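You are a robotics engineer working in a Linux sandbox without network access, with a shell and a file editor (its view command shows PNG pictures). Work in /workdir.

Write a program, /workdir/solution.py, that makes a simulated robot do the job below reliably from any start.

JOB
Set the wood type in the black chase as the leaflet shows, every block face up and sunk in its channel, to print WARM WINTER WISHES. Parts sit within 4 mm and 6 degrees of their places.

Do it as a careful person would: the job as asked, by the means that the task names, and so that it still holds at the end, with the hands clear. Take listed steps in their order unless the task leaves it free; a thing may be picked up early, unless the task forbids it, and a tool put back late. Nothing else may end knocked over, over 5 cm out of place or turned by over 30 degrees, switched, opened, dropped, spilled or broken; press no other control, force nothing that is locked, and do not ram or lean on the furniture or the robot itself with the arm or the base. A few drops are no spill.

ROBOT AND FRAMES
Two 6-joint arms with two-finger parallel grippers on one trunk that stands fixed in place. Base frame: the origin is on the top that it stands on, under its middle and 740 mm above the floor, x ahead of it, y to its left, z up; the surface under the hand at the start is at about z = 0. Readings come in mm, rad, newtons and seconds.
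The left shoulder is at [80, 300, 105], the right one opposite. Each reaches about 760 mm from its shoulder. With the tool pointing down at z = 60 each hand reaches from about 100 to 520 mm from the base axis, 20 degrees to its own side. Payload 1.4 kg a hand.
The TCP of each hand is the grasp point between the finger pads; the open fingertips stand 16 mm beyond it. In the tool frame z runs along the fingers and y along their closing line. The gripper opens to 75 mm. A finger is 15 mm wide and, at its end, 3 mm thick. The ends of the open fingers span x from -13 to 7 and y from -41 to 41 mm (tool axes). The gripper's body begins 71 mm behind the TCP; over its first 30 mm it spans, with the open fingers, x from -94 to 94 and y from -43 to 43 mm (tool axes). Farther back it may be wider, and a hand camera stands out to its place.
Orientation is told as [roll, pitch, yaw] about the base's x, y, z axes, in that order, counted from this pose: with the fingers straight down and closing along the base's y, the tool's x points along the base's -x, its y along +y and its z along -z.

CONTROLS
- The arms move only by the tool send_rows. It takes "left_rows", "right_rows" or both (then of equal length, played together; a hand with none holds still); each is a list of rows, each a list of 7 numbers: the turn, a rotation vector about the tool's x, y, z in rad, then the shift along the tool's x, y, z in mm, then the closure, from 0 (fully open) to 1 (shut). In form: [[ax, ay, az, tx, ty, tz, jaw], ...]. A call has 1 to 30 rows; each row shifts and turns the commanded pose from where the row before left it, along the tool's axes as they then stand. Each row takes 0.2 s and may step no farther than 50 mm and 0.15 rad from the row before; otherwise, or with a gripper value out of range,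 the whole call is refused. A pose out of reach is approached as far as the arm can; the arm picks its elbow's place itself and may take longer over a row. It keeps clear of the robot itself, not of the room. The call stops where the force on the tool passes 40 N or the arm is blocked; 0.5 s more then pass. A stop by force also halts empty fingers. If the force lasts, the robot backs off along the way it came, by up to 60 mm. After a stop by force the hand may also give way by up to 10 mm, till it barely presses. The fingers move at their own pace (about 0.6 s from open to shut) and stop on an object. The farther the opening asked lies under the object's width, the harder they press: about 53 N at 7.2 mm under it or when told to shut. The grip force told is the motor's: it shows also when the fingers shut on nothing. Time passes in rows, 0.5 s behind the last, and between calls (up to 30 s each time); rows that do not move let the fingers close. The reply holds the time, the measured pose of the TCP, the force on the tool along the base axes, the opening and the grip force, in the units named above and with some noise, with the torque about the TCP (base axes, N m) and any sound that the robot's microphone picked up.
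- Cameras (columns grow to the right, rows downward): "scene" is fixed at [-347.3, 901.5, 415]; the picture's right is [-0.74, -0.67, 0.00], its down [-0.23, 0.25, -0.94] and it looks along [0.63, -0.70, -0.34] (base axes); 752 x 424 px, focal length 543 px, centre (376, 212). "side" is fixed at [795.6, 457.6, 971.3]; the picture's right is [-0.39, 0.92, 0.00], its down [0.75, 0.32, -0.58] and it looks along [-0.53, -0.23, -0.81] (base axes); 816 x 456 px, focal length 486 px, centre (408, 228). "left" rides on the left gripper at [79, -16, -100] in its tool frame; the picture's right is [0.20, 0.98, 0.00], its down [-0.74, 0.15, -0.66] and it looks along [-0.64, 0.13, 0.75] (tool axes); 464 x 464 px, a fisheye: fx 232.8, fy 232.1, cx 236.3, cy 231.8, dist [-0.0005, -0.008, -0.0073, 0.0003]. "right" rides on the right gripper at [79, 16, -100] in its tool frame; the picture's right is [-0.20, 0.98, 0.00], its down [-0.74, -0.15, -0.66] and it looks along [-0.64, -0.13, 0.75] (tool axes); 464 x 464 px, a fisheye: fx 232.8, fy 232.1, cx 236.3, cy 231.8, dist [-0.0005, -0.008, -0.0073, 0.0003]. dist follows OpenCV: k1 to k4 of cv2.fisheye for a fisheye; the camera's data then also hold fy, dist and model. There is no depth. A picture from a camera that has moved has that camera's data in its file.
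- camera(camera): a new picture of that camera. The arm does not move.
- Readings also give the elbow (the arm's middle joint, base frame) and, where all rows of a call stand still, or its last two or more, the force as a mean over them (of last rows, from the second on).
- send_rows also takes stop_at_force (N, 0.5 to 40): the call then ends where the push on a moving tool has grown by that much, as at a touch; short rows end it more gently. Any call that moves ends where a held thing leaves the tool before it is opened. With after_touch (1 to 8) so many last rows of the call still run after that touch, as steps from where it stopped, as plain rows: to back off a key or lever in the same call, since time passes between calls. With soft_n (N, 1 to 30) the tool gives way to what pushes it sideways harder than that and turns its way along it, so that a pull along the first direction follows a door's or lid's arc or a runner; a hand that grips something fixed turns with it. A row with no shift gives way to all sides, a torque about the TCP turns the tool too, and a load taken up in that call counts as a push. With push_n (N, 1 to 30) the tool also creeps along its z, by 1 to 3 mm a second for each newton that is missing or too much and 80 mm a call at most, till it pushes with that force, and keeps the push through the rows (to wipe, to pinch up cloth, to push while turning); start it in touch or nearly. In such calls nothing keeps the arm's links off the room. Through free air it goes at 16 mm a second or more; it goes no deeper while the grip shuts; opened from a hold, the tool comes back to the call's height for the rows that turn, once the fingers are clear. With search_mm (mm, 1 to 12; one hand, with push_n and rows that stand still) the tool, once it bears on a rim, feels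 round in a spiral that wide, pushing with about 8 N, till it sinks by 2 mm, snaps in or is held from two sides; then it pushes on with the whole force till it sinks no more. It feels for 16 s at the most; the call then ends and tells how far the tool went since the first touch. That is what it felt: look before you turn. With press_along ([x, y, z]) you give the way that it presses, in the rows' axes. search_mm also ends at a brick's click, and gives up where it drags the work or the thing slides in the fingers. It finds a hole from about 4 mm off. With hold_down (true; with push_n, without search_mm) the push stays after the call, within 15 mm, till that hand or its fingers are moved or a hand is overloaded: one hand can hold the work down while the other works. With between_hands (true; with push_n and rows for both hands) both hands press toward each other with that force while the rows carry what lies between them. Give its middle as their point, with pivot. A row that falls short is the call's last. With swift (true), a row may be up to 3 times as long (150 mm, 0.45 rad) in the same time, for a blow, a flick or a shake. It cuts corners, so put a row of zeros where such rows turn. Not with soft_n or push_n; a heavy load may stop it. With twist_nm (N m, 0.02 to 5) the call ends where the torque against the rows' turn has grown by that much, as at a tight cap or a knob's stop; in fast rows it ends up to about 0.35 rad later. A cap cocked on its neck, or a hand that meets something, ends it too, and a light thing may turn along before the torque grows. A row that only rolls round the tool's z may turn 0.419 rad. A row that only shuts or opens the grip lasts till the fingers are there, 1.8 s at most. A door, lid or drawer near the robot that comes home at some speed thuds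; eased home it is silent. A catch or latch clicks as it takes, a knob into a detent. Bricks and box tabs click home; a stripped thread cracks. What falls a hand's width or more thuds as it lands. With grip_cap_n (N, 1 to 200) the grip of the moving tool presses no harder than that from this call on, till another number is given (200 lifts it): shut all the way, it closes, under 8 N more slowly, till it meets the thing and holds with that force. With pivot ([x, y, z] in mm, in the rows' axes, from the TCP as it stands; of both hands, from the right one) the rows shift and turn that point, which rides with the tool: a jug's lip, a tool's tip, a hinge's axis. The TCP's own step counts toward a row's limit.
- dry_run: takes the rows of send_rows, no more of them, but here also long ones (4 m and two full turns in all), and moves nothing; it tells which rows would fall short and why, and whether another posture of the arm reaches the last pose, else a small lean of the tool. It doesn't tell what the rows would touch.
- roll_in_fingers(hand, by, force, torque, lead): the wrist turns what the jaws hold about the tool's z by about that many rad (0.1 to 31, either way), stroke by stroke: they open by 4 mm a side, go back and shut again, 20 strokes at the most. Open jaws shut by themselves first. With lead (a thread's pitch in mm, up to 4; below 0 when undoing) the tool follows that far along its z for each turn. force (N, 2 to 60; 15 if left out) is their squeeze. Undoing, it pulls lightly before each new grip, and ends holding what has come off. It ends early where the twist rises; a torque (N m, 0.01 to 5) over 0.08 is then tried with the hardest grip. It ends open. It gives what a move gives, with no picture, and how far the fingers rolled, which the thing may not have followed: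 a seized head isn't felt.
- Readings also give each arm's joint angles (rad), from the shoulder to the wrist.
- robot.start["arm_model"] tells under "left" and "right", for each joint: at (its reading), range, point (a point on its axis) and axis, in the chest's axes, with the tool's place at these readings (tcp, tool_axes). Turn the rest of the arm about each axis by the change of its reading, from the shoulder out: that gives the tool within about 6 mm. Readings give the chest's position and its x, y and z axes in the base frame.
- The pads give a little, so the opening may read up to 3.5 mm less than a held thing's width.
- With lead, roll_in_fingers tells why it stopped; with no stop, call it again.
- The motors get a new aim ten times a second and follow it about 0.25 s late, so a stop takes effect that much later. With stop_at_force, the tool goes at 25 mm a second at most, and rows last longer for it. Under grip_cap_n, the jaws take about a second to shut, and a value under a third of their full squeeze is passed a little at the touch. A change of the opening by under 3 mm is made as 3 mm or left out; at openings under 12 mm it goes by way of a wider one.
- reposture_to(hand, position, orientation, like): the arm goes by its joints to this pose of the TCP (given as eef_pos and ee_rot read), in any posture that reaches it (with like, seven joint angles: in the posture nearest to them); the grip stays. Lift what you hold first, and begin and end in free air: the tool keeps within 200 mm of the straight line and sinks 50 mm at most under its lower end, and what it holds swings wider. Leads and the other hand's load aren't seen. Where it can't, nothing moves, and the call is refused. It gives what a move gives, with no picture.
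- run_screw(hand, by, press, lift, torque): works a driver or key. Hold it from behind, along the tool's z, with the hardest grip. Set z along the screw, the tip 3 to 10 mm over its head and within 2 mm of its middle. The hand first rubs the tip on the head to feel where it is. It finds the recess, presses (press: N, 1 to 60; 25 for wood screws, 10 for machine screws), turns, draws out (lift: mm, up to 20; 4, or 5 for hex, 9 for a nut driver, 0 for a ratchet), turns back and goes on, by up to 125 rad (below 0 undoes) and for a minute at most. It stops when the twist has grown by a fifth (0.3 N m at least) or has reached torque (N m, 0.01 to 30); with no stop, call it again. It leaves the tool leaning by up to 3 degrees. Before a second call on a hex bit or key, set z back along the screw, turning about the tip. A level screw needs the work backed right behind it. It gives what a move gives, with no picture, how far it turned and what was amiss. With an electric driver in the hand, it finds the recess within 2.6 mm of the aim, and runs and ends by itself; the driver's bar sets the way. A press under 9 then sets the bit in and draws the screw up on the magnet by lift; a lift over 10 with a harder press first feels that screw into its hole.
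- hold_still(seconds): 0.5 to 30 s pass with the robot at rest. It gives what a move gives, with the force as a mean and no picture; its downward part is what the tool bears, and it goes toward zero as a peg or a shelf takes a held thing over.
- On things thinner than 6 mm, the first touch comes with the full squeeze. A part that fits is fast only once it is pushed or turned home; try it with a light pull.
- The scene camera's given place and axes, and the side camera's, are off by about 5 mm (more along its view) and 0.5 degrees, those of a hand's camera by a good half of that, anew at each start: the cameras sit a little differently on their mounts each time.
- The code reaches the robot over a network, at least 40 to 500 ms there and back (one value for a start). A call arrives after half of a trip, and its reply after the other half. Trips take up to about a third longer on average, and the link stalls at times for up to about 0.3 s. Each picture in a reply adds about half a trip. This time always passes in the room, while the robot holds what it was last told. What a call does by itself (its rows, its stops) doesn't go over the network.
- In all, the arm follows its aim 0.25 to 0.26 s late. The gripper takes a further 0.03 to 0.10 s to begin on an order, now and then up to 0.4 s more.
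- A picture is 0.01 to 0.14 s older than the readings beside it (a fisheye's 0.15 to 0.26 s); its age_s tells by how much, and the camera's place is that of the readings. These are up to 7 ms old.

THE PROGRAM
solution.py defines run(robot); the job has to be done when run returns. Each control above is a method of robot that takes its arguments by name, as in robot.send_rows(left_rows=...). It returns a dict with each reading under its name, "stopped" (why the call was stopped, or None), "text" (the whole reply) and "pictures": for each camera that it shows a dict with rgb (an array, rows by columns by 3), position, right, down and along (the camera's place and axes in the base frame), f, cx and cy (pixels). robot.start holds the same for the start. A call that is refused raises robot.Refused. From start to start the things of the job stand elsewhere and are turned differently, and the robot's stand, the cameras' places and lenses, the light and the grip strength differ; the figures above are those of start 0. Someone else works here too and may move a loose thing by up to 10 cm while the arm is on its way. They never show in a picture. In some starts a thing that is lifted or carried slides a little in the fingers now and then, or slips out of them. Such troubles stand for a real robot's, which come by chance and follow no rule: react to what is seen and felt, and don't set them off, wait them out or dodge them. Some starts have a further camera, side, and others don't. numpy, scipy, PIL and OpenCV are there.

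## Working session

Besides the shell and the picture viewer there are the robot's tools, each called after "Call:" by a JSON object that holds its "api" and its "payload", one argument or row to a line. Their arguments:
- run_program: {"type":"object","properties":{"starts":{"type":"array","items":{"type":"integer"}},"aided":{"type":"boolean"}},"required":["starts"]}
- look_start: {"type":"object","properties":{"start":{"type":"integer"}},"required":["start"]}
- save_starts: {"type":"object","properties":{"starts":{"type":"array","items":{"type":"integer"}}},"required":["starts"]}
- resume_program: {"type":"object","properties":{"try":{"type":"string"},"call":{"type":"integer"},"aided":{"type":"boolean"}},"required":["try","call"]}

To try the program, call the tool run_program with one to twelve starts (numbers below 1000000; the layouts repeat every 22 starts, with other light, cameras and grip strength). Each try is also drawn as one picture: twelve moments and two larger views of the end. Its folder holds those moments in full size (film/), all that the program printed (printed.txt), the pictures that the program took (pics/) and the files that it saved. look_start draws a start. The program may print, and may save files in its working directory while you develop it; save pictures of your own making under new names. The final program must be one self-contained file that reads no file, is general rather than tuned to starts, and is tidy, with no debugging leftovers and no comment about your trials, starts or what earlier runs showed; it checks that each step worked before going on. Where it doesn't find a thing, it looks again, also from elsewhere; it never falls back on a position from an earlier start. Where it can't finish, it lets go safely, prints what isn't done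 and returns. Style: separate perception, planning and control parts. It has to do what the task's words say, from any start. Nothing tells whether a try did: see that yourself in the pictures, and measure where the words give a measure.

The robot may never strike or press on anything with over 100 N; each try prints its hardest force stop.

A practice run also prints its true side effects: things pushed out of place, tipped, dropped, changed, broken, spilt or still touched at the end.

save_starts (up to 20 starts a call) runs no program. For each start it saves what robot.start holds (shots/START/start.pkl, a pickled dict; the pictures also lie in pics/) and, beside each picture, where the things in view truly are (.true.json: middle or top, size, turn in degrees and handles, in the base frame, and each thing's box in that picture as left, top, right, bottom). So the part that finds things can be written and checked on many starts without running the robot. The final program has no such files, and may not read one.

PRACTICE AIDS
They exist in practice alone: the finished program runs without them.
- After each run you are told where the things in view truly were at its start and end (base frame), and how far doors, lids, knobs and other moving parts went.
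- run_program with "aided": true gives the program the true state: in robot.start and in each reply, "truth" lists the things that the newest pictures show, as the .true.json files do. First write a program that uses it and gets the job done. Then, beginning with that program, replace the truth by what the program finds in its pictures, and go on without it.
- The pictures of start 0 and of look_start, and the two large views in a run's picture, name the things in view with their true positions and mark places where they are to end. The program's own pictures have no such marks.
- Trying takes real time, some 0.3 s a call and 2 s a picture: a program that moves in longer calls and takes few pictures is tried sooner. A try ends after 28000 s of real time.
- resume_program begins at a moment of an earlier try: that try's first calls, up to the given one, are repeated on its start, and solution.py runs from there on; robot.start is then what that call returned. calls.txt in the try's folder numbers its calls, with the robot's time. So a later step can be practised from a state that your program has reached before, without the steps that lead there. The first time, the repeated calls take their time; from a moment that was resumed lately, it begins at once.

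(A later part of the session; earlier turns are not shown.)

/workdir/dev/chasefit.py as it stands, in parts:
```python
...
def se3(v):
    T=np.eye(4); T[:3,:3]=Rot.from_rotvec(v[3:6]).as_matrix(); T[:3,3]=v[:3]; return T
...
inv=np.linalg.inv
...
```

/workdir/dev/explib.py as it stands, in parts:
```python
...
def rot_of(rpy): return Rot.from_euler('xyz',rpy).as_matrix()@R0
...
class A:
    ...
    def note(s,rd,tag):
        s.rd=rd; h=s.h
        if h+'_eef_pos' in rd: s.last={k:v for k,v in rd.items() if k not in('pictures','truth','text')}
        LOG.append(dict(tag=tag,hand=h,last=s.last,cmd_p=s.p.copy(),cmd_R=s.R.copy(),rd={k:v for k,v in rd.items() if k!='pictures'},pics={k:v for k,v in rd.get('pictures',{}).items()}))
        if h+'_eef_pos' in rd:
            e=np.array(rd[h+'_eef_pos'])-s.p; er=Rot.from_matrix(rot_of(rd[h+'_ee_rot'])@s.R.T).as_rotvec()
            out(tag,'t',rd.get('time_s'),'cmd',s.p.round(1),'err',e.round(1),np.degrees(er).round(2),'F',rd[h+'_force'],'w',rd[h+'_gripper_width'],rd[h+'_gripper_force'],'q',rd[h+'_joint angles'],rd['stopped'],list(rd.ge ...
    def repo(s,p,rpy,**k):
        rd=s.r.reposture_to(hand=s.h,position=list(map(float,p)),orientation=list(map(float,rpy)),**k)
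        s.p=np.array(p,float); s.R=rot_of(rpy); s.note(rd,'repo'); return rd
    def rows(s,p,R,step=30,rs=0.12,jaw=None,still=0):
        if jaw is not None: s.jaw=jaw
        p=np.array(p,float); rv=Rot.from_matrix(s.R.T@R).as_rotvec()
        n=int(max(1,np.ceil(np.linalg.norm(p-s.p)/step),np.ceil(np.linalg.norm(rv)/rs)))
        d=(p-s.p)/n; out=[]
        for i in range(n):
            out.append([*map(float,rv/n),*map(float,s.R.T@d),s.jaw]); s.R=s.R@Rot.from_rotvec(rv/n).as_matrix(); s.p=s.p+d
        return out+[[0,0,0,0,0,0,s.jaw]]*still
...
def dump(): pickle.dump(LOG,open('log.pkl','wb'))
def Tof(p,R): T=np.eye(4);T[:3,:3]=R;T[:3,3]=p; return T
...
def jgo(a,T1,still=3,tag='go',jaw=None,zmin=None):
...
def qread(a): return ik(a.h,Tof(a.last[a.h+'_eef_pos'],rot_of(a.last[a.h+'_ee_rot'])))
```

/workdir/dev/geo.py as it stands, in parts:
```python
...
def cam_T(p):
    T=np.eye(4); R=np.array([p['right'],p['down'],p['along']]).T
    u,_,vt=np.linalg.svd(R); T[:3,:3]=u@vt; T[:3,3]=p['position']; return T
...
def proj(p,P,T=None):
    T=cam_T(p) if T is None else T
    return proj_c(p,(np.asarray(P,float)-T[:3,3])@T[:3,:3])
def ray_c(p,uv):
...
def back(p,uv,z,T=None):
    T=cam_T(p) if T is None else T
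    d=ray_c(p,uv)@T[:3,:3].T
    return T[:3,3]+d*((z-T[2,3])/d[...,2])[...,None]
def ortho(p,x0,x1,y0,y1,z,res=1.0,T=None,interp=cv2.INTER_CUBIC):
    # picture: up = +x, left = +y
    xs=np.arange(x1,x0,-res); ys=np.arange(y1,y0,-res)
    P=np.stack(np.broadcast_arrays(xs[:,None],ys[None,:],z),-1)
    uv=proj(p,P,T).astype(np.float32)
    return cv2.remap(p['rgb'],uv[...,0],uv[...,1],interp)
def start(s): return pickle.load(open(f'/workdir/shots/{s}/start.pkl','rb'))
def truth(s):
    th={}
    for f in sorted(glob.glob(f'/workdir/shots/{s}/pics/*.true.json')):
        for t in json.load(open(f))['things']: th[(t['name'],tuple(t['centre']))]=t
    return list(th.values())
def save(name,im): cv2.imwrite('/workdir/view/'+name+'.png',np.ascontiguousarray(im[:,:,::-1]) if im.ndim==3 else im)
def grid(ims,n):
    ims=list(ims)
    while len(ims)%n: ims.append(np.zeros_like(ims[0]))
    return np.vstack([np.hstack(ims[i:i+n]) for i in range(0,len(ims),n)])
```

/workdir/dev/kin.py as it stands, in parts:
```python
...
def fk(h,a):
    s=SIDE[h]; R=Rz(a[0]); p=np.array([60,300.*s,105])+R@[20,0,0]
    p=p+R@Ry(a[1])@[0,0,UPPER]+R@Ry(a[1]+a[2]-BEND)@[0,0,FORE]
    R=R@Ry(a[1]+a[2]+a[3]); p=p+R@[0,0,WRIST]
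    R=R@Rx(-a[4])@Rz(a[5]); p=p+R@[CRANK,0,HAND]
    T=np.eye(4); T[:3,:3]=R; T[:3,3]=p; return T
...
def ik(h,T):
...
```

View /workdir/view/a.png

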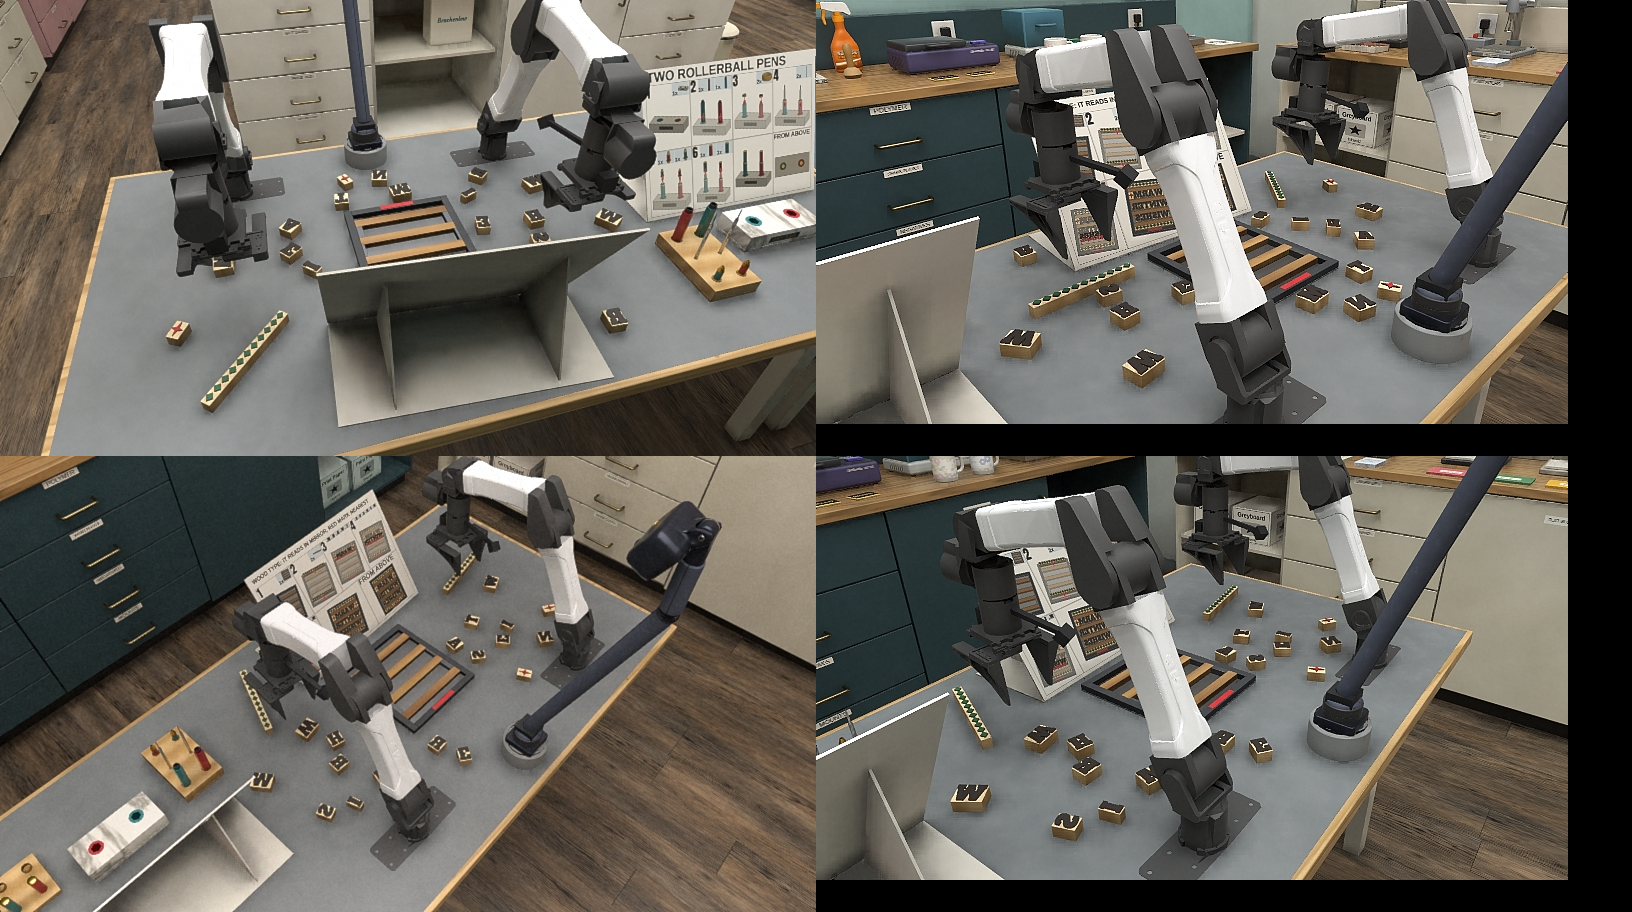

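```bash
cd /workdir/dev; cat > h5.py <<'E'
from geo import *
np.set_printoptions(suppress=True,precision=0)
C=pickle.load(open('chase_xy.pkl','rb'))
def bp(s,k,uv,z=0): return back(start(s)['pictures'][k],uv,z)-[*C[s],0]
def tri(s,*obs):
    A=np.zeros((3,3));b=np.zeros(3)
    for k,uv in obs:
        p=start(s)['pictures'][k];T=cam_T(p);d=T[:3,:3]@ray_c(p,uv);d/=np.linalg.norm(d);M=np.eye(3)-np.outer(d,d);A+=M;b+=M@T[:3,3]
    return np.linalg.solve(A,b)-[*C[s],0]
print('plate back',bp(12,'side',(338,425)),bp(12,'side',(612,377)),bp(12,'scene',(219,236)))
print('foot',bp(12,'scene',(259,270)),bp(12,'scene',(436,211)),bp(17,'side',(417,138)),bp(1,'side',(379,349)),bp(1,'side',(306,404)),bp(1,'side',(204,266)))
for z in(240,260,280): print('top',z,bp(12,'side',(317,274),z),bp(12,'side',(649,229),z),bp(17,'side',(244,121),z),bp(17,'side',(374,34),z),bp(1,'side',(187,192),z))
print('2nd top',tri(17,('side',(253,322)),('scene',(133,238))),tri(12,('side',(645,66)),('scene',(163,217))),'foot',bp(12,'side',(647,219)),bp(17,'side',(293,397)),bp(1,'side',(512,425)))
for z in(20,30,40): print('stand',z,[bp(17,'side',(u,v-456),z) for u,v in((141,755),(181,727),(222,768),(183,797))],[bp(12,'side',uv,z) for uv in((657,234),(712,285),(762,280))])
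for z in(80,110,140): print('pens',z,[bp(17,'side',(u,v-456),z) for u,v in((200,751),(180,768),(183,731))],[bp(12,'side',uv,z) for uv in((689,210),(712,206),(739,210))])
E
python3 h5.py
```

```text
plate back [ 333. -200.    0.] [367. 217.   0.] [342. 224.   0.]
foot [173. 241.   0.] [ 139. -177.    0.] [ 171. -235.    0.] [164. 191.   0.] [351. 195.   0.] [ 360. -233.    0.]
top 240 [ 272. -195.  240.] [306. 245. 240.] [331. 171. 240.] [ 340. -257.  240.] [ 324. -238.  240.]
top 260 [ 292. -195.  260.] [325. 225. 260.] [311. 182. 260.] [ 320. -237.  260.] [ 326. -219.  260.]
top 280 [ 313. -196.  280.] [344. 205. 280.] [291. 193. 280.] [ 299. -217.  280.] [ 329. -200.  280.]
2nd top [-95. 488. 261.] [-103.  502.  267.] foot [ 47. 497.   0.] [-134.  486.    0.] [ 55. 484.   0.]
stand 20 [array([274., 561.,  20.]), array([271., 459.,  20.]), array([116., 463.,  20.]), array([121., 561.,  20.])] [array([112., 468.,  20.]), array([257., 477.,  20.]), array([271., 571.,  20.])]
stand 30 [array([267., 562.,  30.]), array([263., 461.,  30.]), array([110., 465.,  30.]), array([114., 562.,  30.])] [array([122., 458.,  30.]), array([265., 467.,  30.]), array([278., 559.,  30.])]
stand 40 [array([259., 564.,  40.]), array([255., 463.,  40.]), array([103., 467.,  40.]), array([108., 563.,  40.])] [array([131., 448.,  40.]), array([272., 457.,  40.]), array([285., 548.,  40.])]
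pens 80 [array([144., 481.,  80.]), array([141., 533.,  80.]), array([212., 475.,  80.])] [array([124., 508.,  80.]), array([125., 558.,  80.]), array([149., 598.,  80.])]
pens 110 [array([123., 487., 110.]), array([120., 538., 110.]), array([189., 481., 110.])] [array([154., 473., 110.]), array([155., 521., 110.]), array([178., 559., 110.])]
pens 140 [array([102., 493., 140.]), array([ 99., 542., 140.]), array([166., 487., 140.])] [array([184., 439., 140.]), array([185., 484., 140.]), array([207., 520., 140.])]
```

```bash
cd /workdir/dev; cat > h6.py <<'E'
from geo import *
L=pickle.load(open('../runs/004_start3/log.pkl','rb'))
for i,l in enumerate(L):
    if l['pics']: print(i,l['tag'],list(l['pics']),l.get('last',{}) and l['last'].get('right_gripper_width'),l['cmd_p'].round())
E
python3 h6.py
```

```text
1 pic ['right'] {} [ 300. -300.  150.]
3 pic ['right'] {} [ 330. -190.  160.]
5 pic ['right'] {} [ 380. -190.   90.]
7 pic ['right'] {} [ 400. -100.  130.]
9 pic ['right'] {} [ 440. -200.  100.]
11 pic ['right'] {} [ 450. -310.   90.]
13 pic ['right'] {} [ 470. -330.   70.]
15 pic ['right'] {} [ 470. -210.   70.]
17 pic ['right'] {} [470. -90.  70.]
19 pic ['right'] {} [ 490. -190.  230.]
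21 pic ['right'] {} [490. -80. 230.]
23 pic ['right'] {} [ 490. -300.  230.]
25 pic ['right'] {} [ 340. -190.  120.]
27 pic ['right'] {} [ 340. -190.   60.]
29 pic ['right'] {} [ 340. -190.   60.]
31 pic ['right'] {} [ 340. -190.   60.]
33 pic ['side'] {} [ 340. -190.  120.]
34 pic ['scene'] {} [ 340. -190.  120.]
```

```bash
cd /workdir/dev; cat > h6.py <<'E'
from geo import *
L=pickle.load(open('../runs/004_start3/log.pkl','rb'))
ims=[]
for i in(27,29,31):
    print(L[i-1]['rd']['right_gripper_width'])
    im=(L[i]['pics']['right']['rgb'][170:370,50:400]/255.)**0.55
    im=cv2.resize((im*255).astype(np.uint8),None,fx=2.5,fy=2.5,interpolation=cv2.INTER_CUBIC); ims.append(im)
im=(start(12)['pictures']['right']['rgb'][170:370,50:400]/255.)**0.55
ims.append(cv2.resize((im*255).astype(np.uint8),None,fx=2.5,fy=2.5,interpolation=cv2.INTER_CUBIC))
save('a',grid(ims,2))
E
python3 h6.py
```

```text
75.0
0.0
38.1
```

View /workdir/view/a.png

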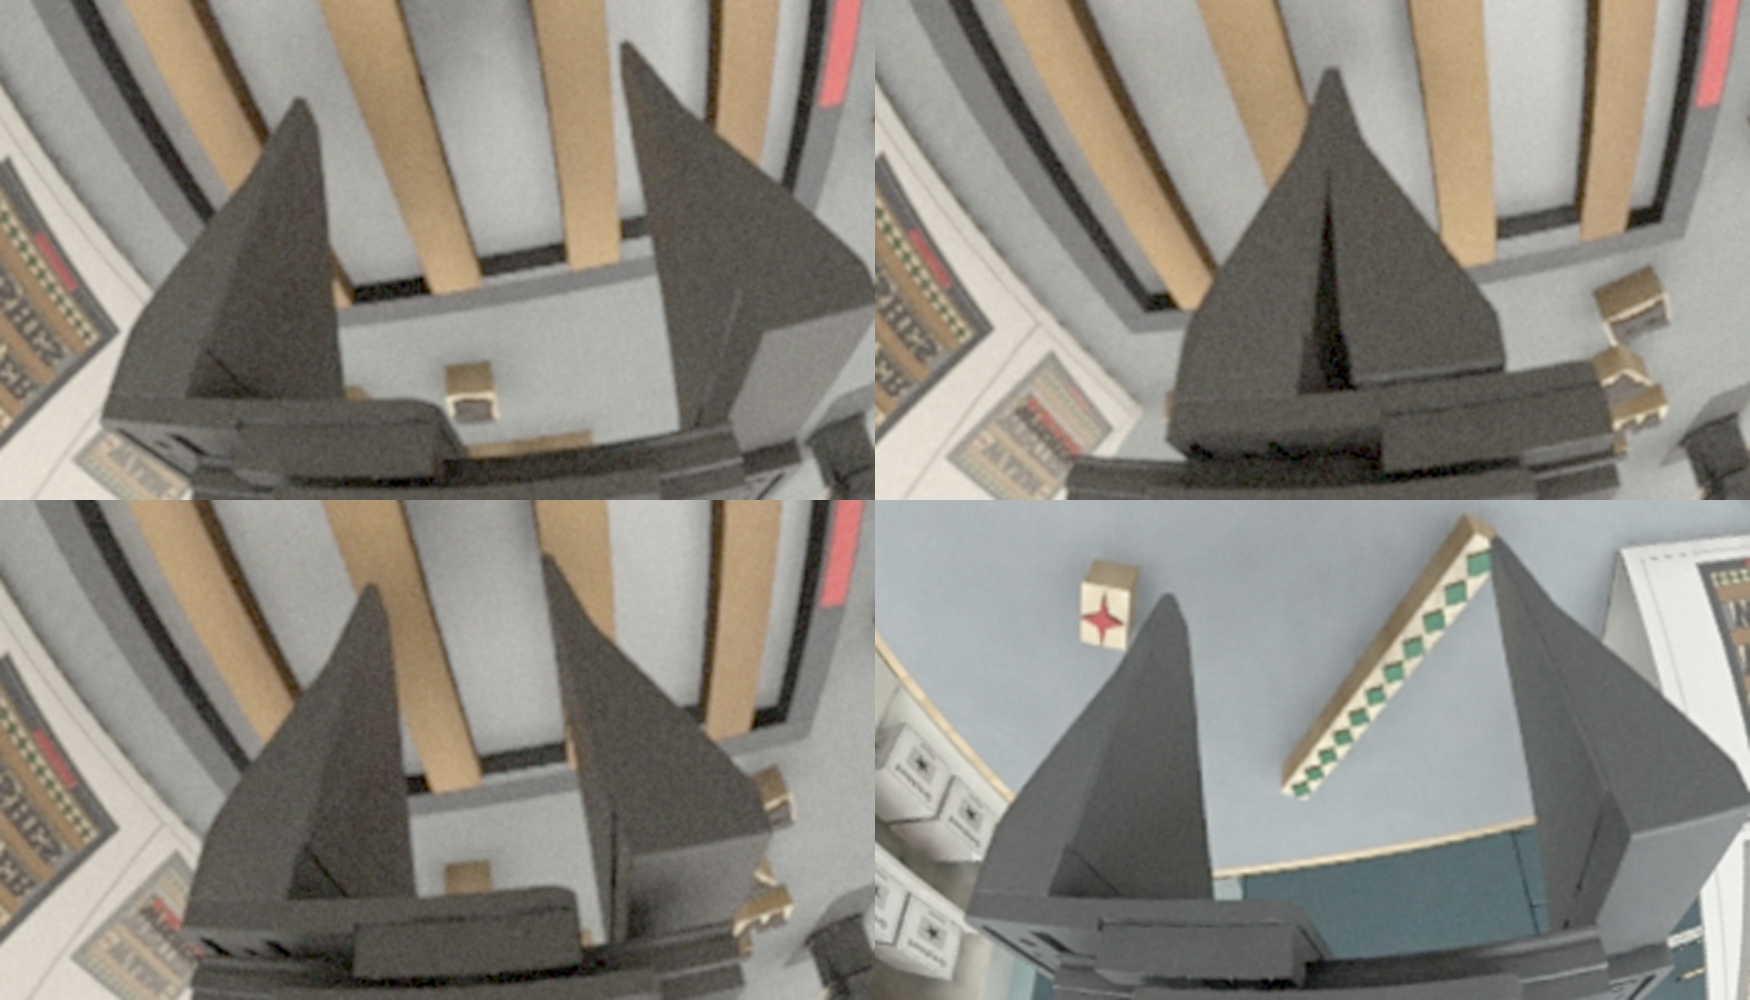

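```bash
cd /workdir/dev; cat > h7.py <<'E'
from chasefit import *
np.set_printoptions(suppress=True,precision=1)
X={'left':se3(np.array([78.76,-16.43,-100.39,-0.5987,-0.4898,1.3048])),'right':se3(np.array([78.80,16.34,-100.08,-0.5133,-0.6334,1.691]))}
p=start(3)['pictures']['right']; T=X['right']
print({k:v for k,v in p.items() if k!='rgb'})
def tri(s,obs):
    A=np.zeros((3,3));b=np.zeros(3);R=[]
    for w,uv in obs:
        d=T[:3,:3]@ray_c(p,np.array(uv)/2.5+[49.7,169.7]);M=np.eye(3)-np.outer(d,d);o=T[:3,3]-[0,s*w/2,0];A+=M;b+=M@o;R.append((M,o))
    x=np.linalg.solve(A,b); return x,[round(np.linalg.norm(M@(x-o)),2) for M,o in R]
print('Ltip',tri(-1,[(75,(300,98)),(38.1,(373,84)),(0,(452,69))]))
print('Rtip',tri(1,[(75,(627,42)),(38.1,(548,53)),(0,(460,68))]))
print('Lknee',tri(-1,[(75,(131,332)),(38.1,(208,338)),(0,(315,325))]))
print('Rknee',tri(1,[(75,(866,268)),(38.1,(755,285)),(0,(622,308))]))
print('Rbase',tri(1,[(75,(872,302)),(38.1,(768,330)),(0,(629,362))]))
print('Rinner',tri(1,[(75,(764,333)),(38.1,(630,356)),(0,(480,378))]))
print('Lbase',tri(-1,[(75,(103,412)),(38.1,(184,420)),(0,(295,425))]))
print('Lfar',tri(-1,[(75,(320,135)),(38.1,(386,115))]))
# inner edges on the pad plane
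def onplane(y,uv):
    d=T[:3,:3]@ray_c(p,np.array(uv)/2.5+[49.7,169.7]); return T[:3,3]+d*(y-T[1,3])/d[1]
print([onplane(-37.5,uv) for uv in((303,100),(319,130),(325,200),(343,398),(296,130),(250,250),(188,395))])
E
python3 h7.py
```

```text
{'position': array([ 181.8, -459.5,  220.3]), 'right': array([0.2, 1. , 0. ]), 'down': array([ 0.7, -0.2,  0.7]), 'along': array([ 0.6, -0.1, -0.8]), 'f': 232.8, 'cx': 236.3, 'cy': 231.8, 'fy': 232.1, 'dist': array([-0., -0., -0.,  0.]), 'model': 'fisheye', 'age_s': 0.215}
Ltip (array([10.1, -1.4, 11.1]), [np.float64(0.1), np.float64(0.18), np.float64(0.08)])
Rtip (array([11.2,  0.9,  9.2]), [np.float64(0.28), np.float64(0.46), np.float64(0.22)])
Lknee (array([ 11.6, -20.9, -55.1]), [np.float64(0.47), np.float64(0.95), np.float64(0.5)])
Rknee (array([ 11.2,  23.6, -57.9]), [np.float64(0.97), np.float64(0.37), np.float64(0.61)])
Rbase (array([  8.2,  23.8, -63.5]), [np.float64(0.47), np.float64(0.64), np.float64(0.54)])
Rinner (array([ 11.7,   4.1, -65.3]), [np.float64(0.2), np.float64(0.32), np.float64(0.13)])
Lbase (array([ 10.9, -21.8, -70.7]), [np.float64(0.1), np.float64(0.16), np.float64(0.08)])
Lfar (array([-2.2, -1.6, 13.4]), [np.float64(1.02), np.float64(1.02)])
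[array([ 10.6, -37.5,   9.2]), array([  0.3, -37.5,  10.4]), array([-10.8, -37.5,  -3.2]), array([-37.9, -37.5, -42.7]), array([  9.2, -37.5,  -0.5]), array([ 11. , -37.5, -37.1]), array([ 15.6, -37.5, -68.7])]
```

```bash
cd /workdir; cat dev/kin.py dev/explib.py > solution.py; cat >> solution.py <<'E'
def run(robot):
    a=A(robot,'left'); rng=np.random.default_rng(1); D=[]
    try:
        T=Tof([320,120,80],rot_of([0,0,-1.57])); jgo(a,T); q0=ik('left',T)
        a.repo(T[:3,3],[0,0,-1.57])
        def move(q,n,tag,still=0):
            qa=ik('left',Tof(a.p,a.R)); rows=[]
            for k in range(1,n+1):
                T=fk('left',qa+(q-qa)*k/n); rows+=a.rows(T[:3,3],T[:3,:3],step=50,rs=0.15)
            rows+=[[0]*7]*still
            a.note(robot.send_rows(left_rows=rows),tag); D.append((tag,q.copy(),qread(a),np.array(a.last['left_joint angles'])))
        for s in(1,-1):
            for k in range(24): move(q0+s*np.array([1,1,-1,1,1,1])*0.002*(k+1)+(0 if s>0 else np.array([1,1,-1,1,1,1])*0.048),1,'stair')
        for n in(1,3,8):
            for k in range(16):
                q=q0+rng.uniform(-1,1,6)*0.04; move(q,n,'rand%d'%n)
                if k%4==0: move(q,3,'wait')
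        a.repo(T[:3,3],[0,0,-1.57])
    finally: pickle.dump(D,open('fr.pkl','wb'))
E
```

```text
(no output)
```

Call:
{"api": "run_program", "payload": {
  "starts": [4,17],
  "aided": true
}}

```text
start 4: the program ran to its end; ended at 122 s after 111 calls; force stops 0; side effects: none; picture: runs/008_start4/film.png
truly, at the start (base frame, mm): diamond border block middle [487.0, 363.0, 12.0], turned 2.0 degrees; diamond border block middle [370.0, -323.0, 12.0], turned -18.0 degrees; star block middle [291.0, -198.0, 12.0], turned 81.0 degrees; letter w block middle [301.0, -405.0, 12.0], turned -108.0 degrees; letter a block middle [172.0, -188.0, 12.0], turned 17.0 degrees; letter r block middle [441.0, 273.0, 12.0], turned -83.0 degrees; letter m block middle [280.0, 456.0, 12.0], turned 30.0 degrees; star block middle [441.0, -186.0, 12.0], turned -62.0 degrees; letter w block middle [374.0, 448.0, 12.0], turned -107.0 degrees; letter i block middle [539.0, -223.0, 12.0], turned -130.0 degrees; letter n block middle [374.0, -224.0, 12.0], turned 61.0 degrees; letter t block middle [159.0, -280.0, 12.0], turned -29.0 degrees; letter e block middle [440.0, 213.0, 12.0], turned -157.0 degrees; letter r block middle [574.0, 300.0, 12.0], turned -14.0 degrees; letter w block middle [331.0, 263.0, 12.0], turned -136.0 degrees; letter i block middle [281.0, 199.0, 12.0], turned -28.0 degrees
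truly, at the end (base frame, mm): diamond border block middle [487.0, 363.0, 12.0], turned 2.0 degrees; diamond border block middle [370.0, -323.0, 12.0], turned -18.0 degrees; star block middle [291.0, -198.0, 12.0], turned 81.0 degrees; letter w block middle [301.0, -405.0, 12.0], turned -108.0 degrees; letter a block middle [172.0, -188.0, 12.0], turned 17.0 degrees; letter r block middle [441.0, 273.0, 12.0], turned -83.0 degrees; letter m block middle [280.0, 456.0, 12.0], turned 30.0 degrees; star block middle [441.0, -186.0, 12.0], turned -62.0 degrees; letter w block middle [374.0, 448.0, 12.0], turned -107.0 degrees; letter i block middle [539.0, -223.0, 12.0], turned -130.0 degrees; letter n block middle [374.0, -224.0, 12.0], turned 61.0 degrees; letter t block middle [159.0, -280.0, 12.0], turned -29.0 degrees; letter e block middle [440.0, 213.0, 12.0], turned -157.0 degrees; letter r block middle [574.0, 300.0, 12.0], turned -14.0 degrees; letter w block middle [331.0, 263.0, 12.0], turned -136.0 degrees; letter i block middle [281.0, 199.0, 12.0], turned -28.0 degrees

start 17: the program ran to its end; ended at 167 s after 111 calls; force stops 0; side effects: none; picture: runs/008_start17/film.png
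truly, at the start (base frame, mm): diamond border block middle [544.0, 314.0, 12.0], turned 159.0 degrees; diamond border block middle [466.0, -359.0, 12.0], turned -79.0 degrees; star block middle [198.0, -394.0, 12.0], turned -33.0 degrees; letter w block middle [373.0, -371.0, 12.0], turned -66.0 degrees; letter a block middle [306.0, -133.0, 12.0], turned 172.0 degrees; letter r block middle [274.0, 303.0, 12.0], turned 177.0 degrees; letter m block middle [182.0, 258.0, 12.0], turned -105.0 degrees; star block middle [120.0, -171.0, 12.0], turned -64.0 degrees; letter w block middle [394.0, 288.0, 12.0], turned 100.0 degrees; letter i block middle [246.0, -273.0, 12.0], turned 97.0 degrees; letter n block middle [149.0, -302.0, 12.0], turned -127.0 degrees; letter t block middle [324.0, -224.0, 12.0], turned -68.0 degrees; letter e block middle [86.0, 105.0, 12.0], turned 53.0 degrees; letter r block middle [148.0, 123.0, 12.0], turned -178.0 degrees; letter w block middle [366.0, 443.0, 12.0], turned -145.0 degrees; letter i block middle [182.0, 347.0, 12.0], turned 106.0 degrees
truly, at the end (base frame, mm): diamond border block middle [544.0, 314.0, 12.0], turned 159.0 degrees; diamond border block middle [466.0, -359.0, 12.0], turned -79.0 degrees; star block middle [198.0, -394.0, 12.0], turned -33.0 degrees; letter w block middle [373.0, -371.0, 12.0], turned -66.0 degrees; letter a block middle [306.0, -133.0, 12.0], turned 172.0 degrees; letter r block middle [274.0, 303.0, 12.0], turned 177.0 degrees; letter m block middle [182.0, 258.0, 12.0], turned -105.0 degrees; star block middle [120.0, -171.0, 12.0], turned -64.0 degrees; letter w block middle [394.0, 288.0, 12.0], turned 100.0 degrees; letter i block middle [246.0, -273.0, 12.0], turned 97.0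 degrees; letter n block middle [149.0, -302.0, 12.0], turned -127.0 degrees; letter t block middle [324.0, -224.0, 12.0], turned -68.0 degrees; letter e block middle [86.0, 105.0, 12.0], turned 53.0 degrees; letter r block middle [148.0, 123.0, 12.0], turned -178.0 degrees; letter w block middle [366.0, 443.0, 12.0], turned -145.0 degrees; letter i block middle [182.0, 347.0, 12.0], turned 106.0 degrees
```

```bash
cd /workdir/dev; cat > i1.py <<'E'
import pickle, numpy as np
import matplotlib; matplotlib.use('Agg'); import matplotlib.pyplot as plt
fig,ax=plt.subplots(4,6,figsize=(18,11))
for r,s in enumerate((4,17)):
    D=pickle.load(open(f'../runs/008_start{s}/fr.pkl','rb'))
    c=np.array([d[1] for d in D])*1000; q=np.array([d[2] for d in D])*1000; tag=np.array([d[0] for d in D])
    for j in range(6):
        i=tag=='stair'; ax[2*r,j].plot(c[i,j]-c[0,j],q[i,j]-c[0,j],'.-'); ax[2*r,j].grid()
        for t in('rand1','rand3','rand8','wait'):
            i=np.where(tag==t)[0]; ax[2*r+1,j].plot(c[i,j]-q[i-1,j],c[i,j]-q[i,j],'.',label=t); ax[2*r+1,j].grid(True)
ax[1,0].legend(); plt.tight_layout(); plt.savefig('../view/a.png',dpi=85)
E
python3 i1.py || python3 -c "import matplotlib"
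```

```text
Traceback (most recent call last):
  File "/workdir/dev/i1.py", line 2, in <module>
    import matplotlib; matplotlib.use('Agg'); import matplotlib.pyplot as plt
    ^^^^^^^^^^^^^^^^^
ModuleNotFoundError: No module named 'matplotlib'
Traceback (most recent call last):
  File "<string>", line 1, in <module>
    import matplotlib
ModuleNotFoundError: No module named 'matplotlib'
```

View /workdir/view/a.png

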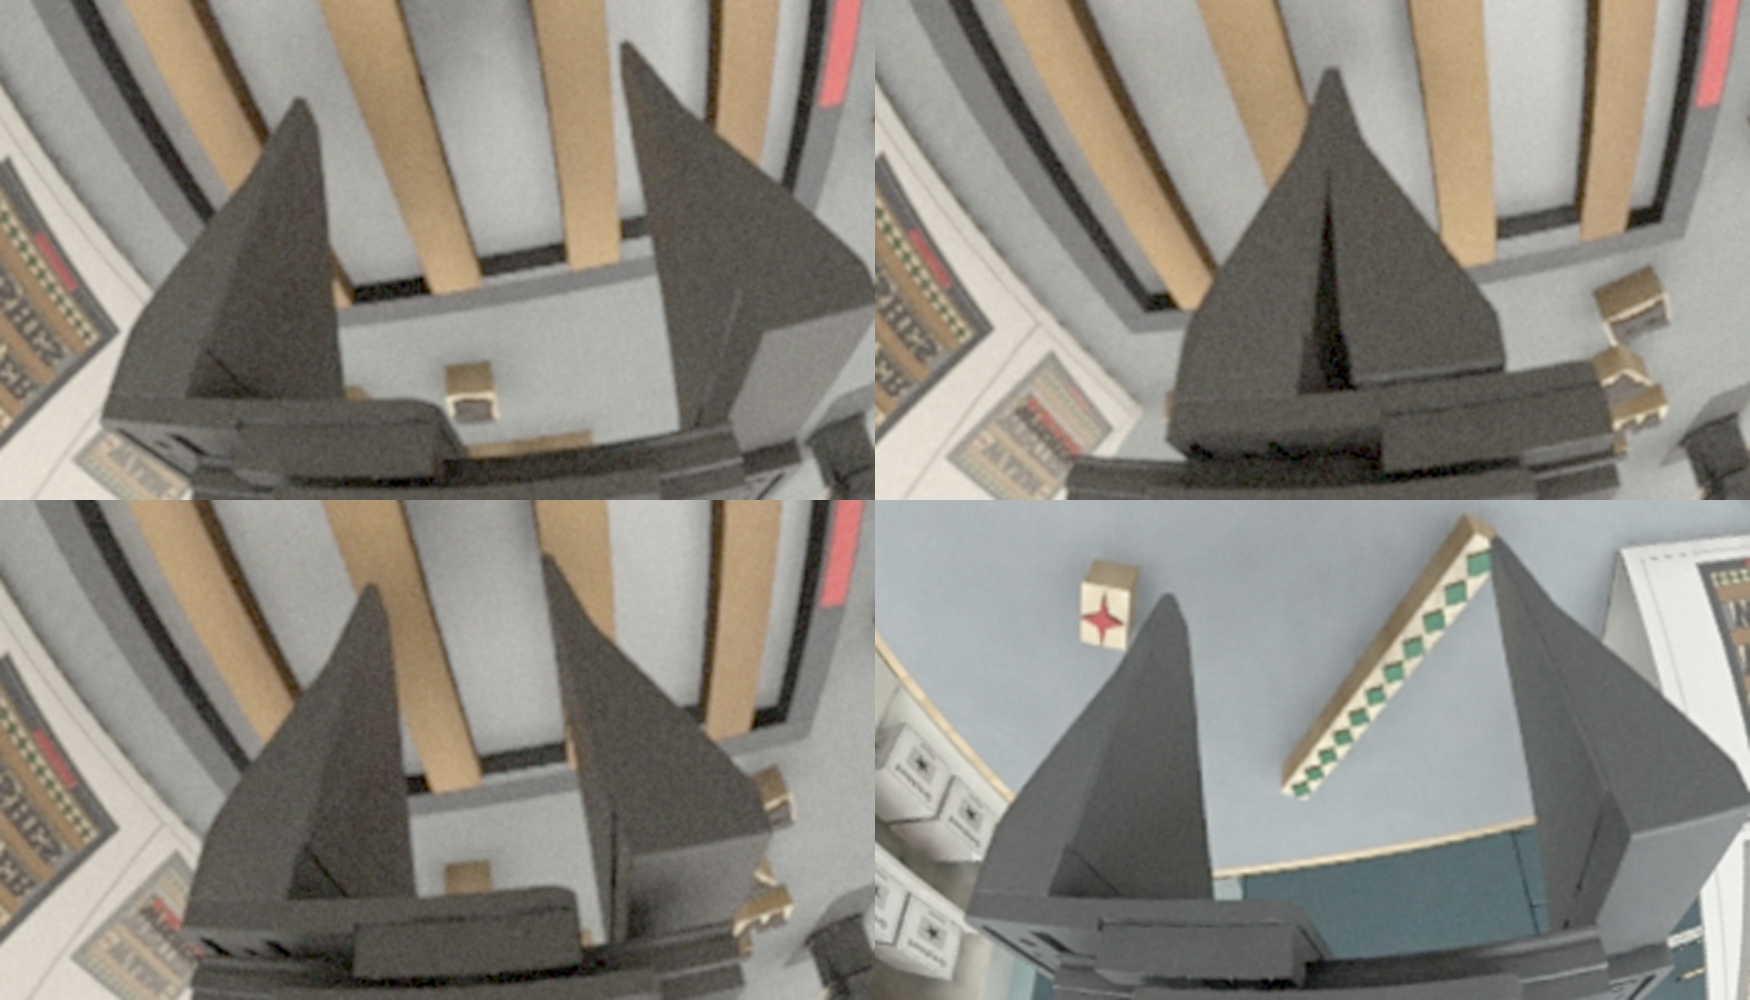

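```bash
cd /workdir/dev; cat > plot.py <<'E'
import numpy as np, cv2
COL=[(0,0,220),(220,0,0),(0,150,0),(230,140,0),(150,0,200),(0,170,170)]
def plot(series,xl,yl,g=10,size=260,line=False,title=''):
    im=np.full((size,size,3),255,np.uint8); f=lambda x,y:(int((x-xl[0])/(xl[1]-xl[0])*size),int(size-(y-yl[0])/(yl[1]-yl[0])*size))
    gx,gy=g if isinstance(g,tuple) else (g,g)
    for v in np.arange(np.ceil(xl[0]/gx)*gx,xl[1],gx): cv2.line(im,f(v,yl[0]),f(v,yl[1]),(120,)*3 if abs(v)<1e-9 else (220,)*3)
    for v in np.arange(np.ceil(yl[0]/gy)*gy,yl[1],gy): cv2.line(im,f(xl[0],v),f(xl[1],v),(120,)*3 if abs(v)<1e-9 else (220,)*3)
    for k,(x,y) in enumerate(series):
        P=[f(a,b) for a,b in zip(x,y)]
        for p in P: cv2.circle(im,p,2,COL[k%6],-1)
        if line: cv2.polylines(im,[np.int32(P)],False,COL[k%6])
    cv2.putText(im,title,(4,14),0,.45,(0,0,0)); cv2.rectangle(im,(0,0),(size-1,size-1),(0,0,0)); return im
E
cat > i1.py <<'E'
from geo import *; from plot import plot
ims=[]
for r,s in enumerate((4,17)):
    D=pickle.load(open(f'../runs/008_start{s}/fr.pkl','rb'))
    c=np.array([d[1] for d in D])*1000; q=np.array([d[2] for d in D])*1000; tag=np.array([d[0] for d in D])
    for j in range(6):
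        i=tag=='stair'; sg=-1 if j==2 else 1; ims.append(plot([(sg*(c[i,j]-c[0,j]),sg*(q[i,j]-c[0,j]))],(-10,55),(-15,50),line=True,title=f'{s} j{j} stair'))
    for j in range(6):
        ims.append(plot([(c[i,j]-q[i-1,j],c[i,j]-q[i,j]) for i in [np.where(tag==t)[0] for t in('rand1','rand3','rand8','wait')]],(-70,70),(-25,25),title='lag vs demand'))
save('a',grid(ims,6))
E
python3 i1.py
```

```text
(no output)
```

View /workdir/view/a.png

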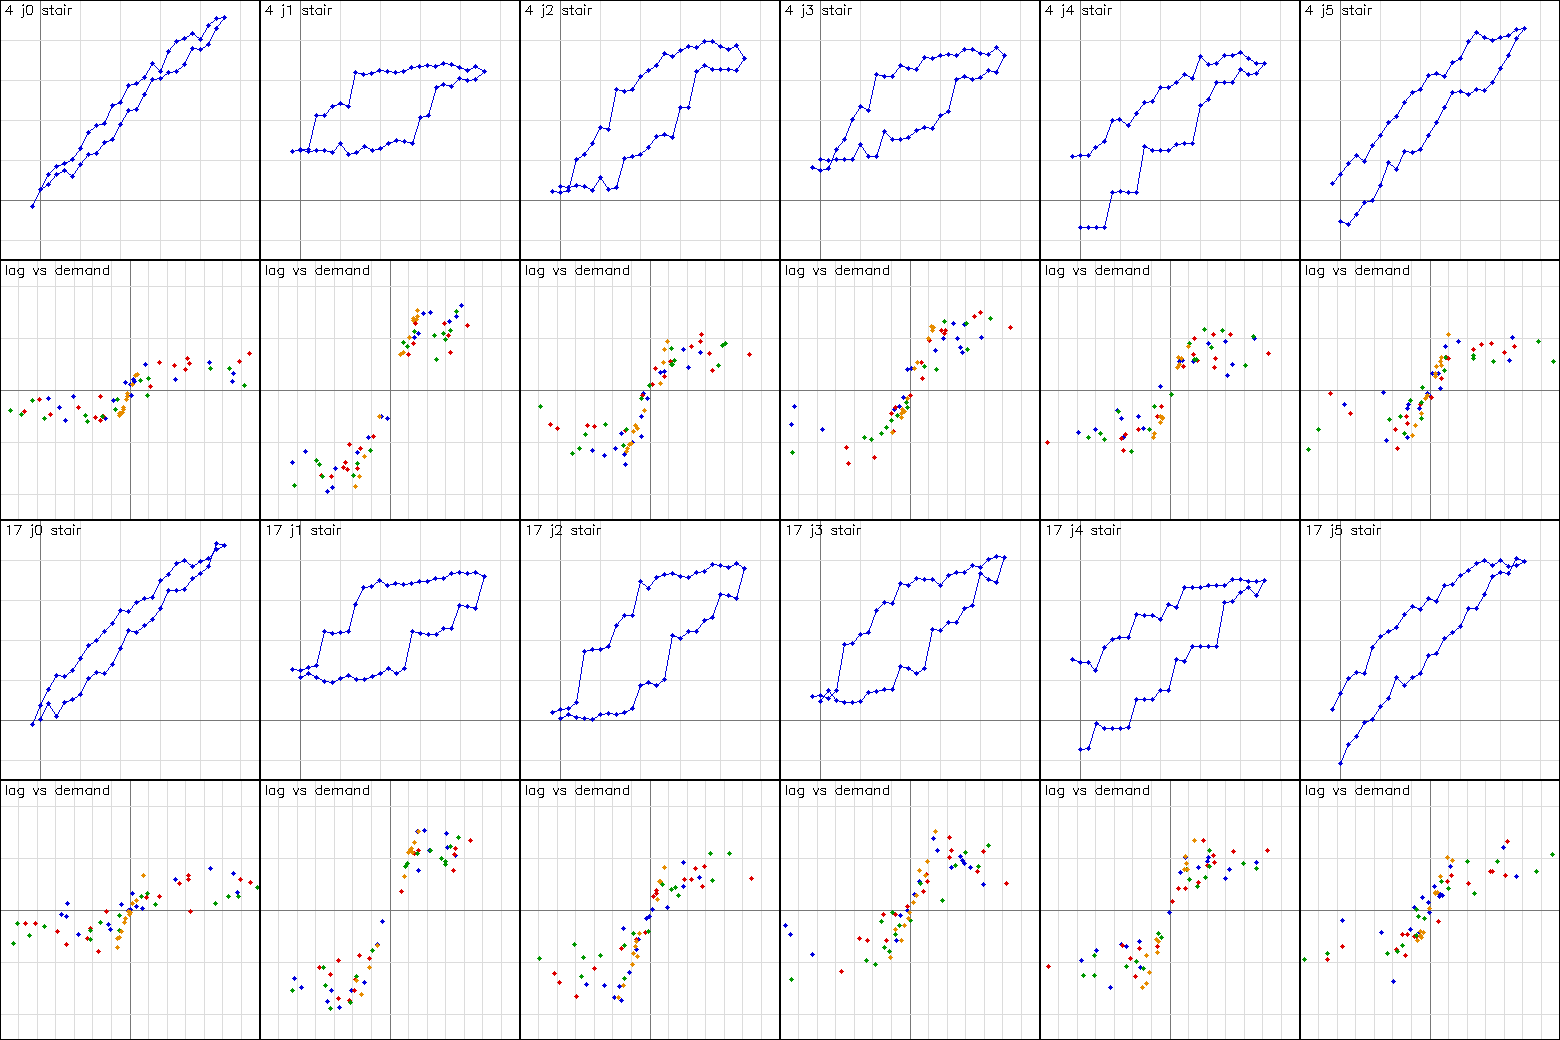

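```bash
cd /workdir/dev; cat > j1.py <<'E'
from blockfit import *
V,masks=pickle.load(open('views12.pkl','rb'))
# borders: rectified close views
ims=[]
for t in truth(12)[:2]:
    c=np.array([*t['centre'][:2],23.]); cand=[]
    for v in V:
        d=v['T'][:3,3]-c; uv=proj(v['p'],c,v['T'])
        if 20<uv[1]<200 and np.hypot(*(uv-232))<170: cand.append((np.hypot(*d[:2])+0.3*d[2],len(cand),v))
    cand.sort()
    for _,_,v in cand[:3]:
        im=ortho(v['p'],-22,22,-115,115,22,0.15,inv(se3([*c[:2],0,0,0,np.radians(t['yaw']+90)]))@v['T'])
        for k in range(-11,12): cv2.line(im,(int((115+10*k)/.15),0),(int((115+10*k)/.15),12),(255,255,0))
        ims.append(im)
save('a',grid(ims[:4],1))
E
python3 j1.py
```

```text
Traceback (most recent call last):
  File "/workdir/dev/j1.py", line 15, in <module>
    save('a',grid(ims[:4],1))
             ~~~~^^^^^^^^^^^
  File "/workdir/dev/geo.py", line 52, in grid
    return np.vstack([np.hstack(ims[i:i+n]) for i in range(0,len(ims),n)])
           ~~~~~~~~~^^^^^^^^^^^^^^^^^^^^^^^^^^^^^^^^^^^^^^^^^^^^^^^^^^^^^^
ValueError: need at least one array to concatenate
```

View /workdir/view/a.png

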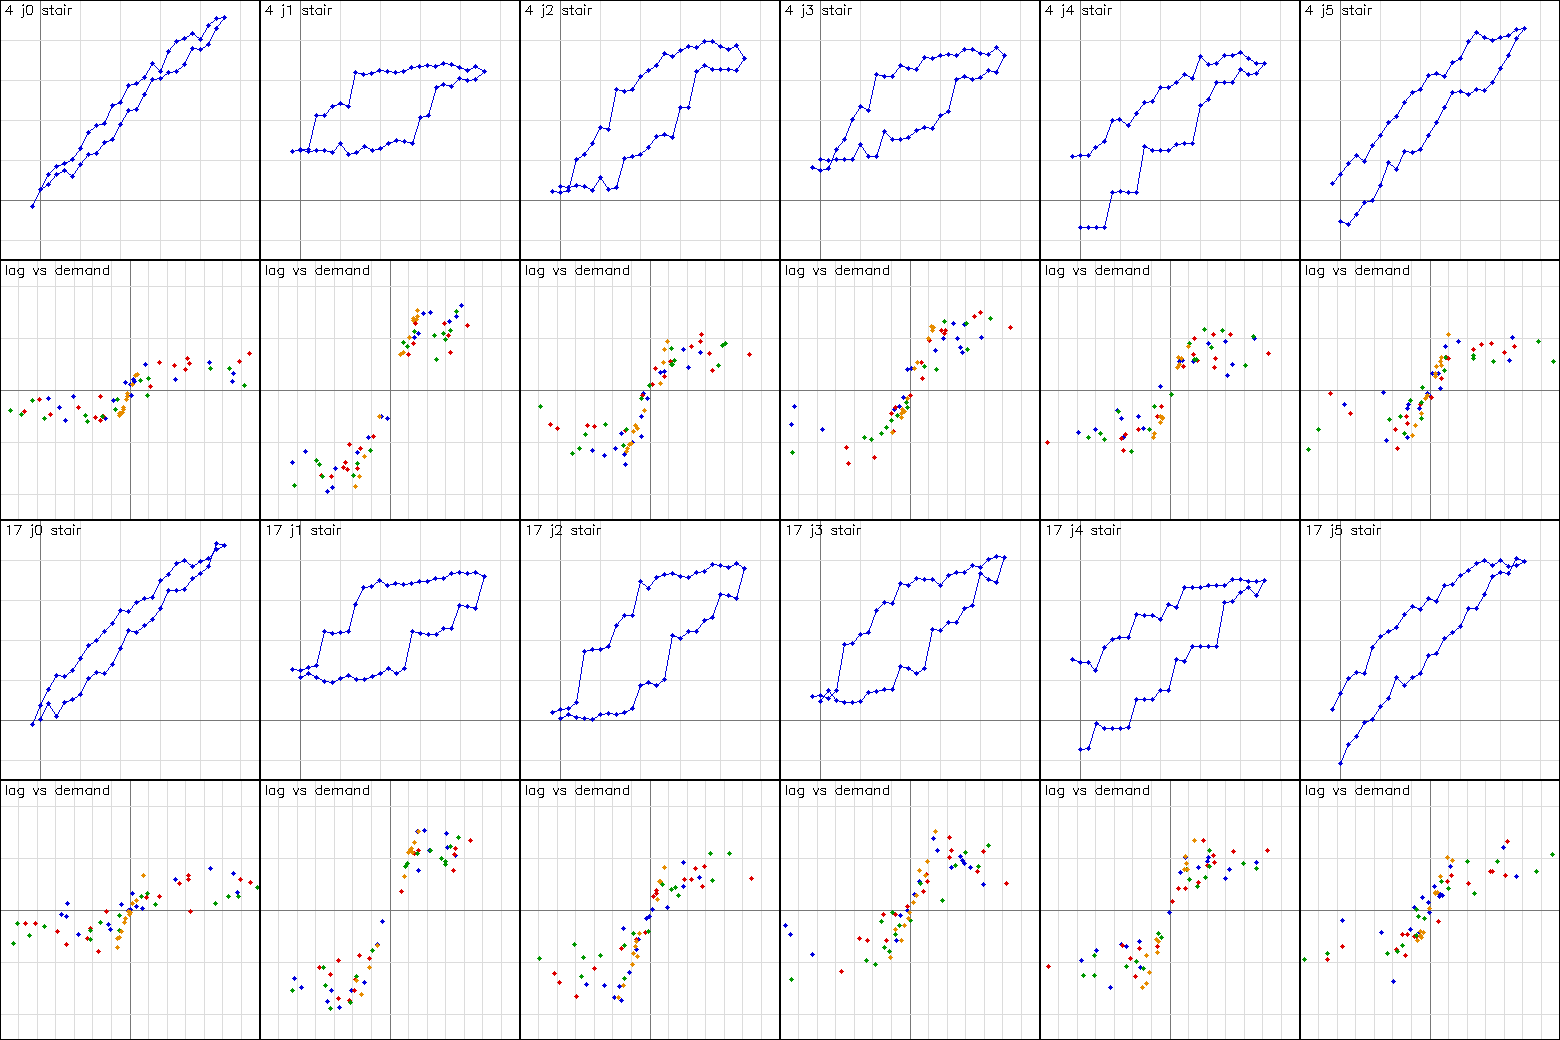

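```bash
cd /workdir/dev; sed -i "s/for t in truth(12)\[:2\]:/for t in [t for t in truth(12) if 'border' in t['name']]:/; s/20<uv\[1\]<200 and np.hypot(\*(uv-232))<170/20<uv[1]<290 and np.hypot(*(uv-232))<200 and masks[v['h']][int(uv[1]),int(uv[0])]/" j1.py; python3 j1.py; python3 -c "
from geo import *
print([(t['name'],t['centre'],t['yaw']) for t in truth(12)][:4])"
```

```text
[('diamond border block', [438.0, 278.0, 12.0], -90.0), ('diamond border block', [523.0, -298.0, 12.0], 139.0), ('star block', [444.0, -405.0, 12.0], -120.0), ('letter w block', [297.0, -332.0, 12.0], 1.0)]
```

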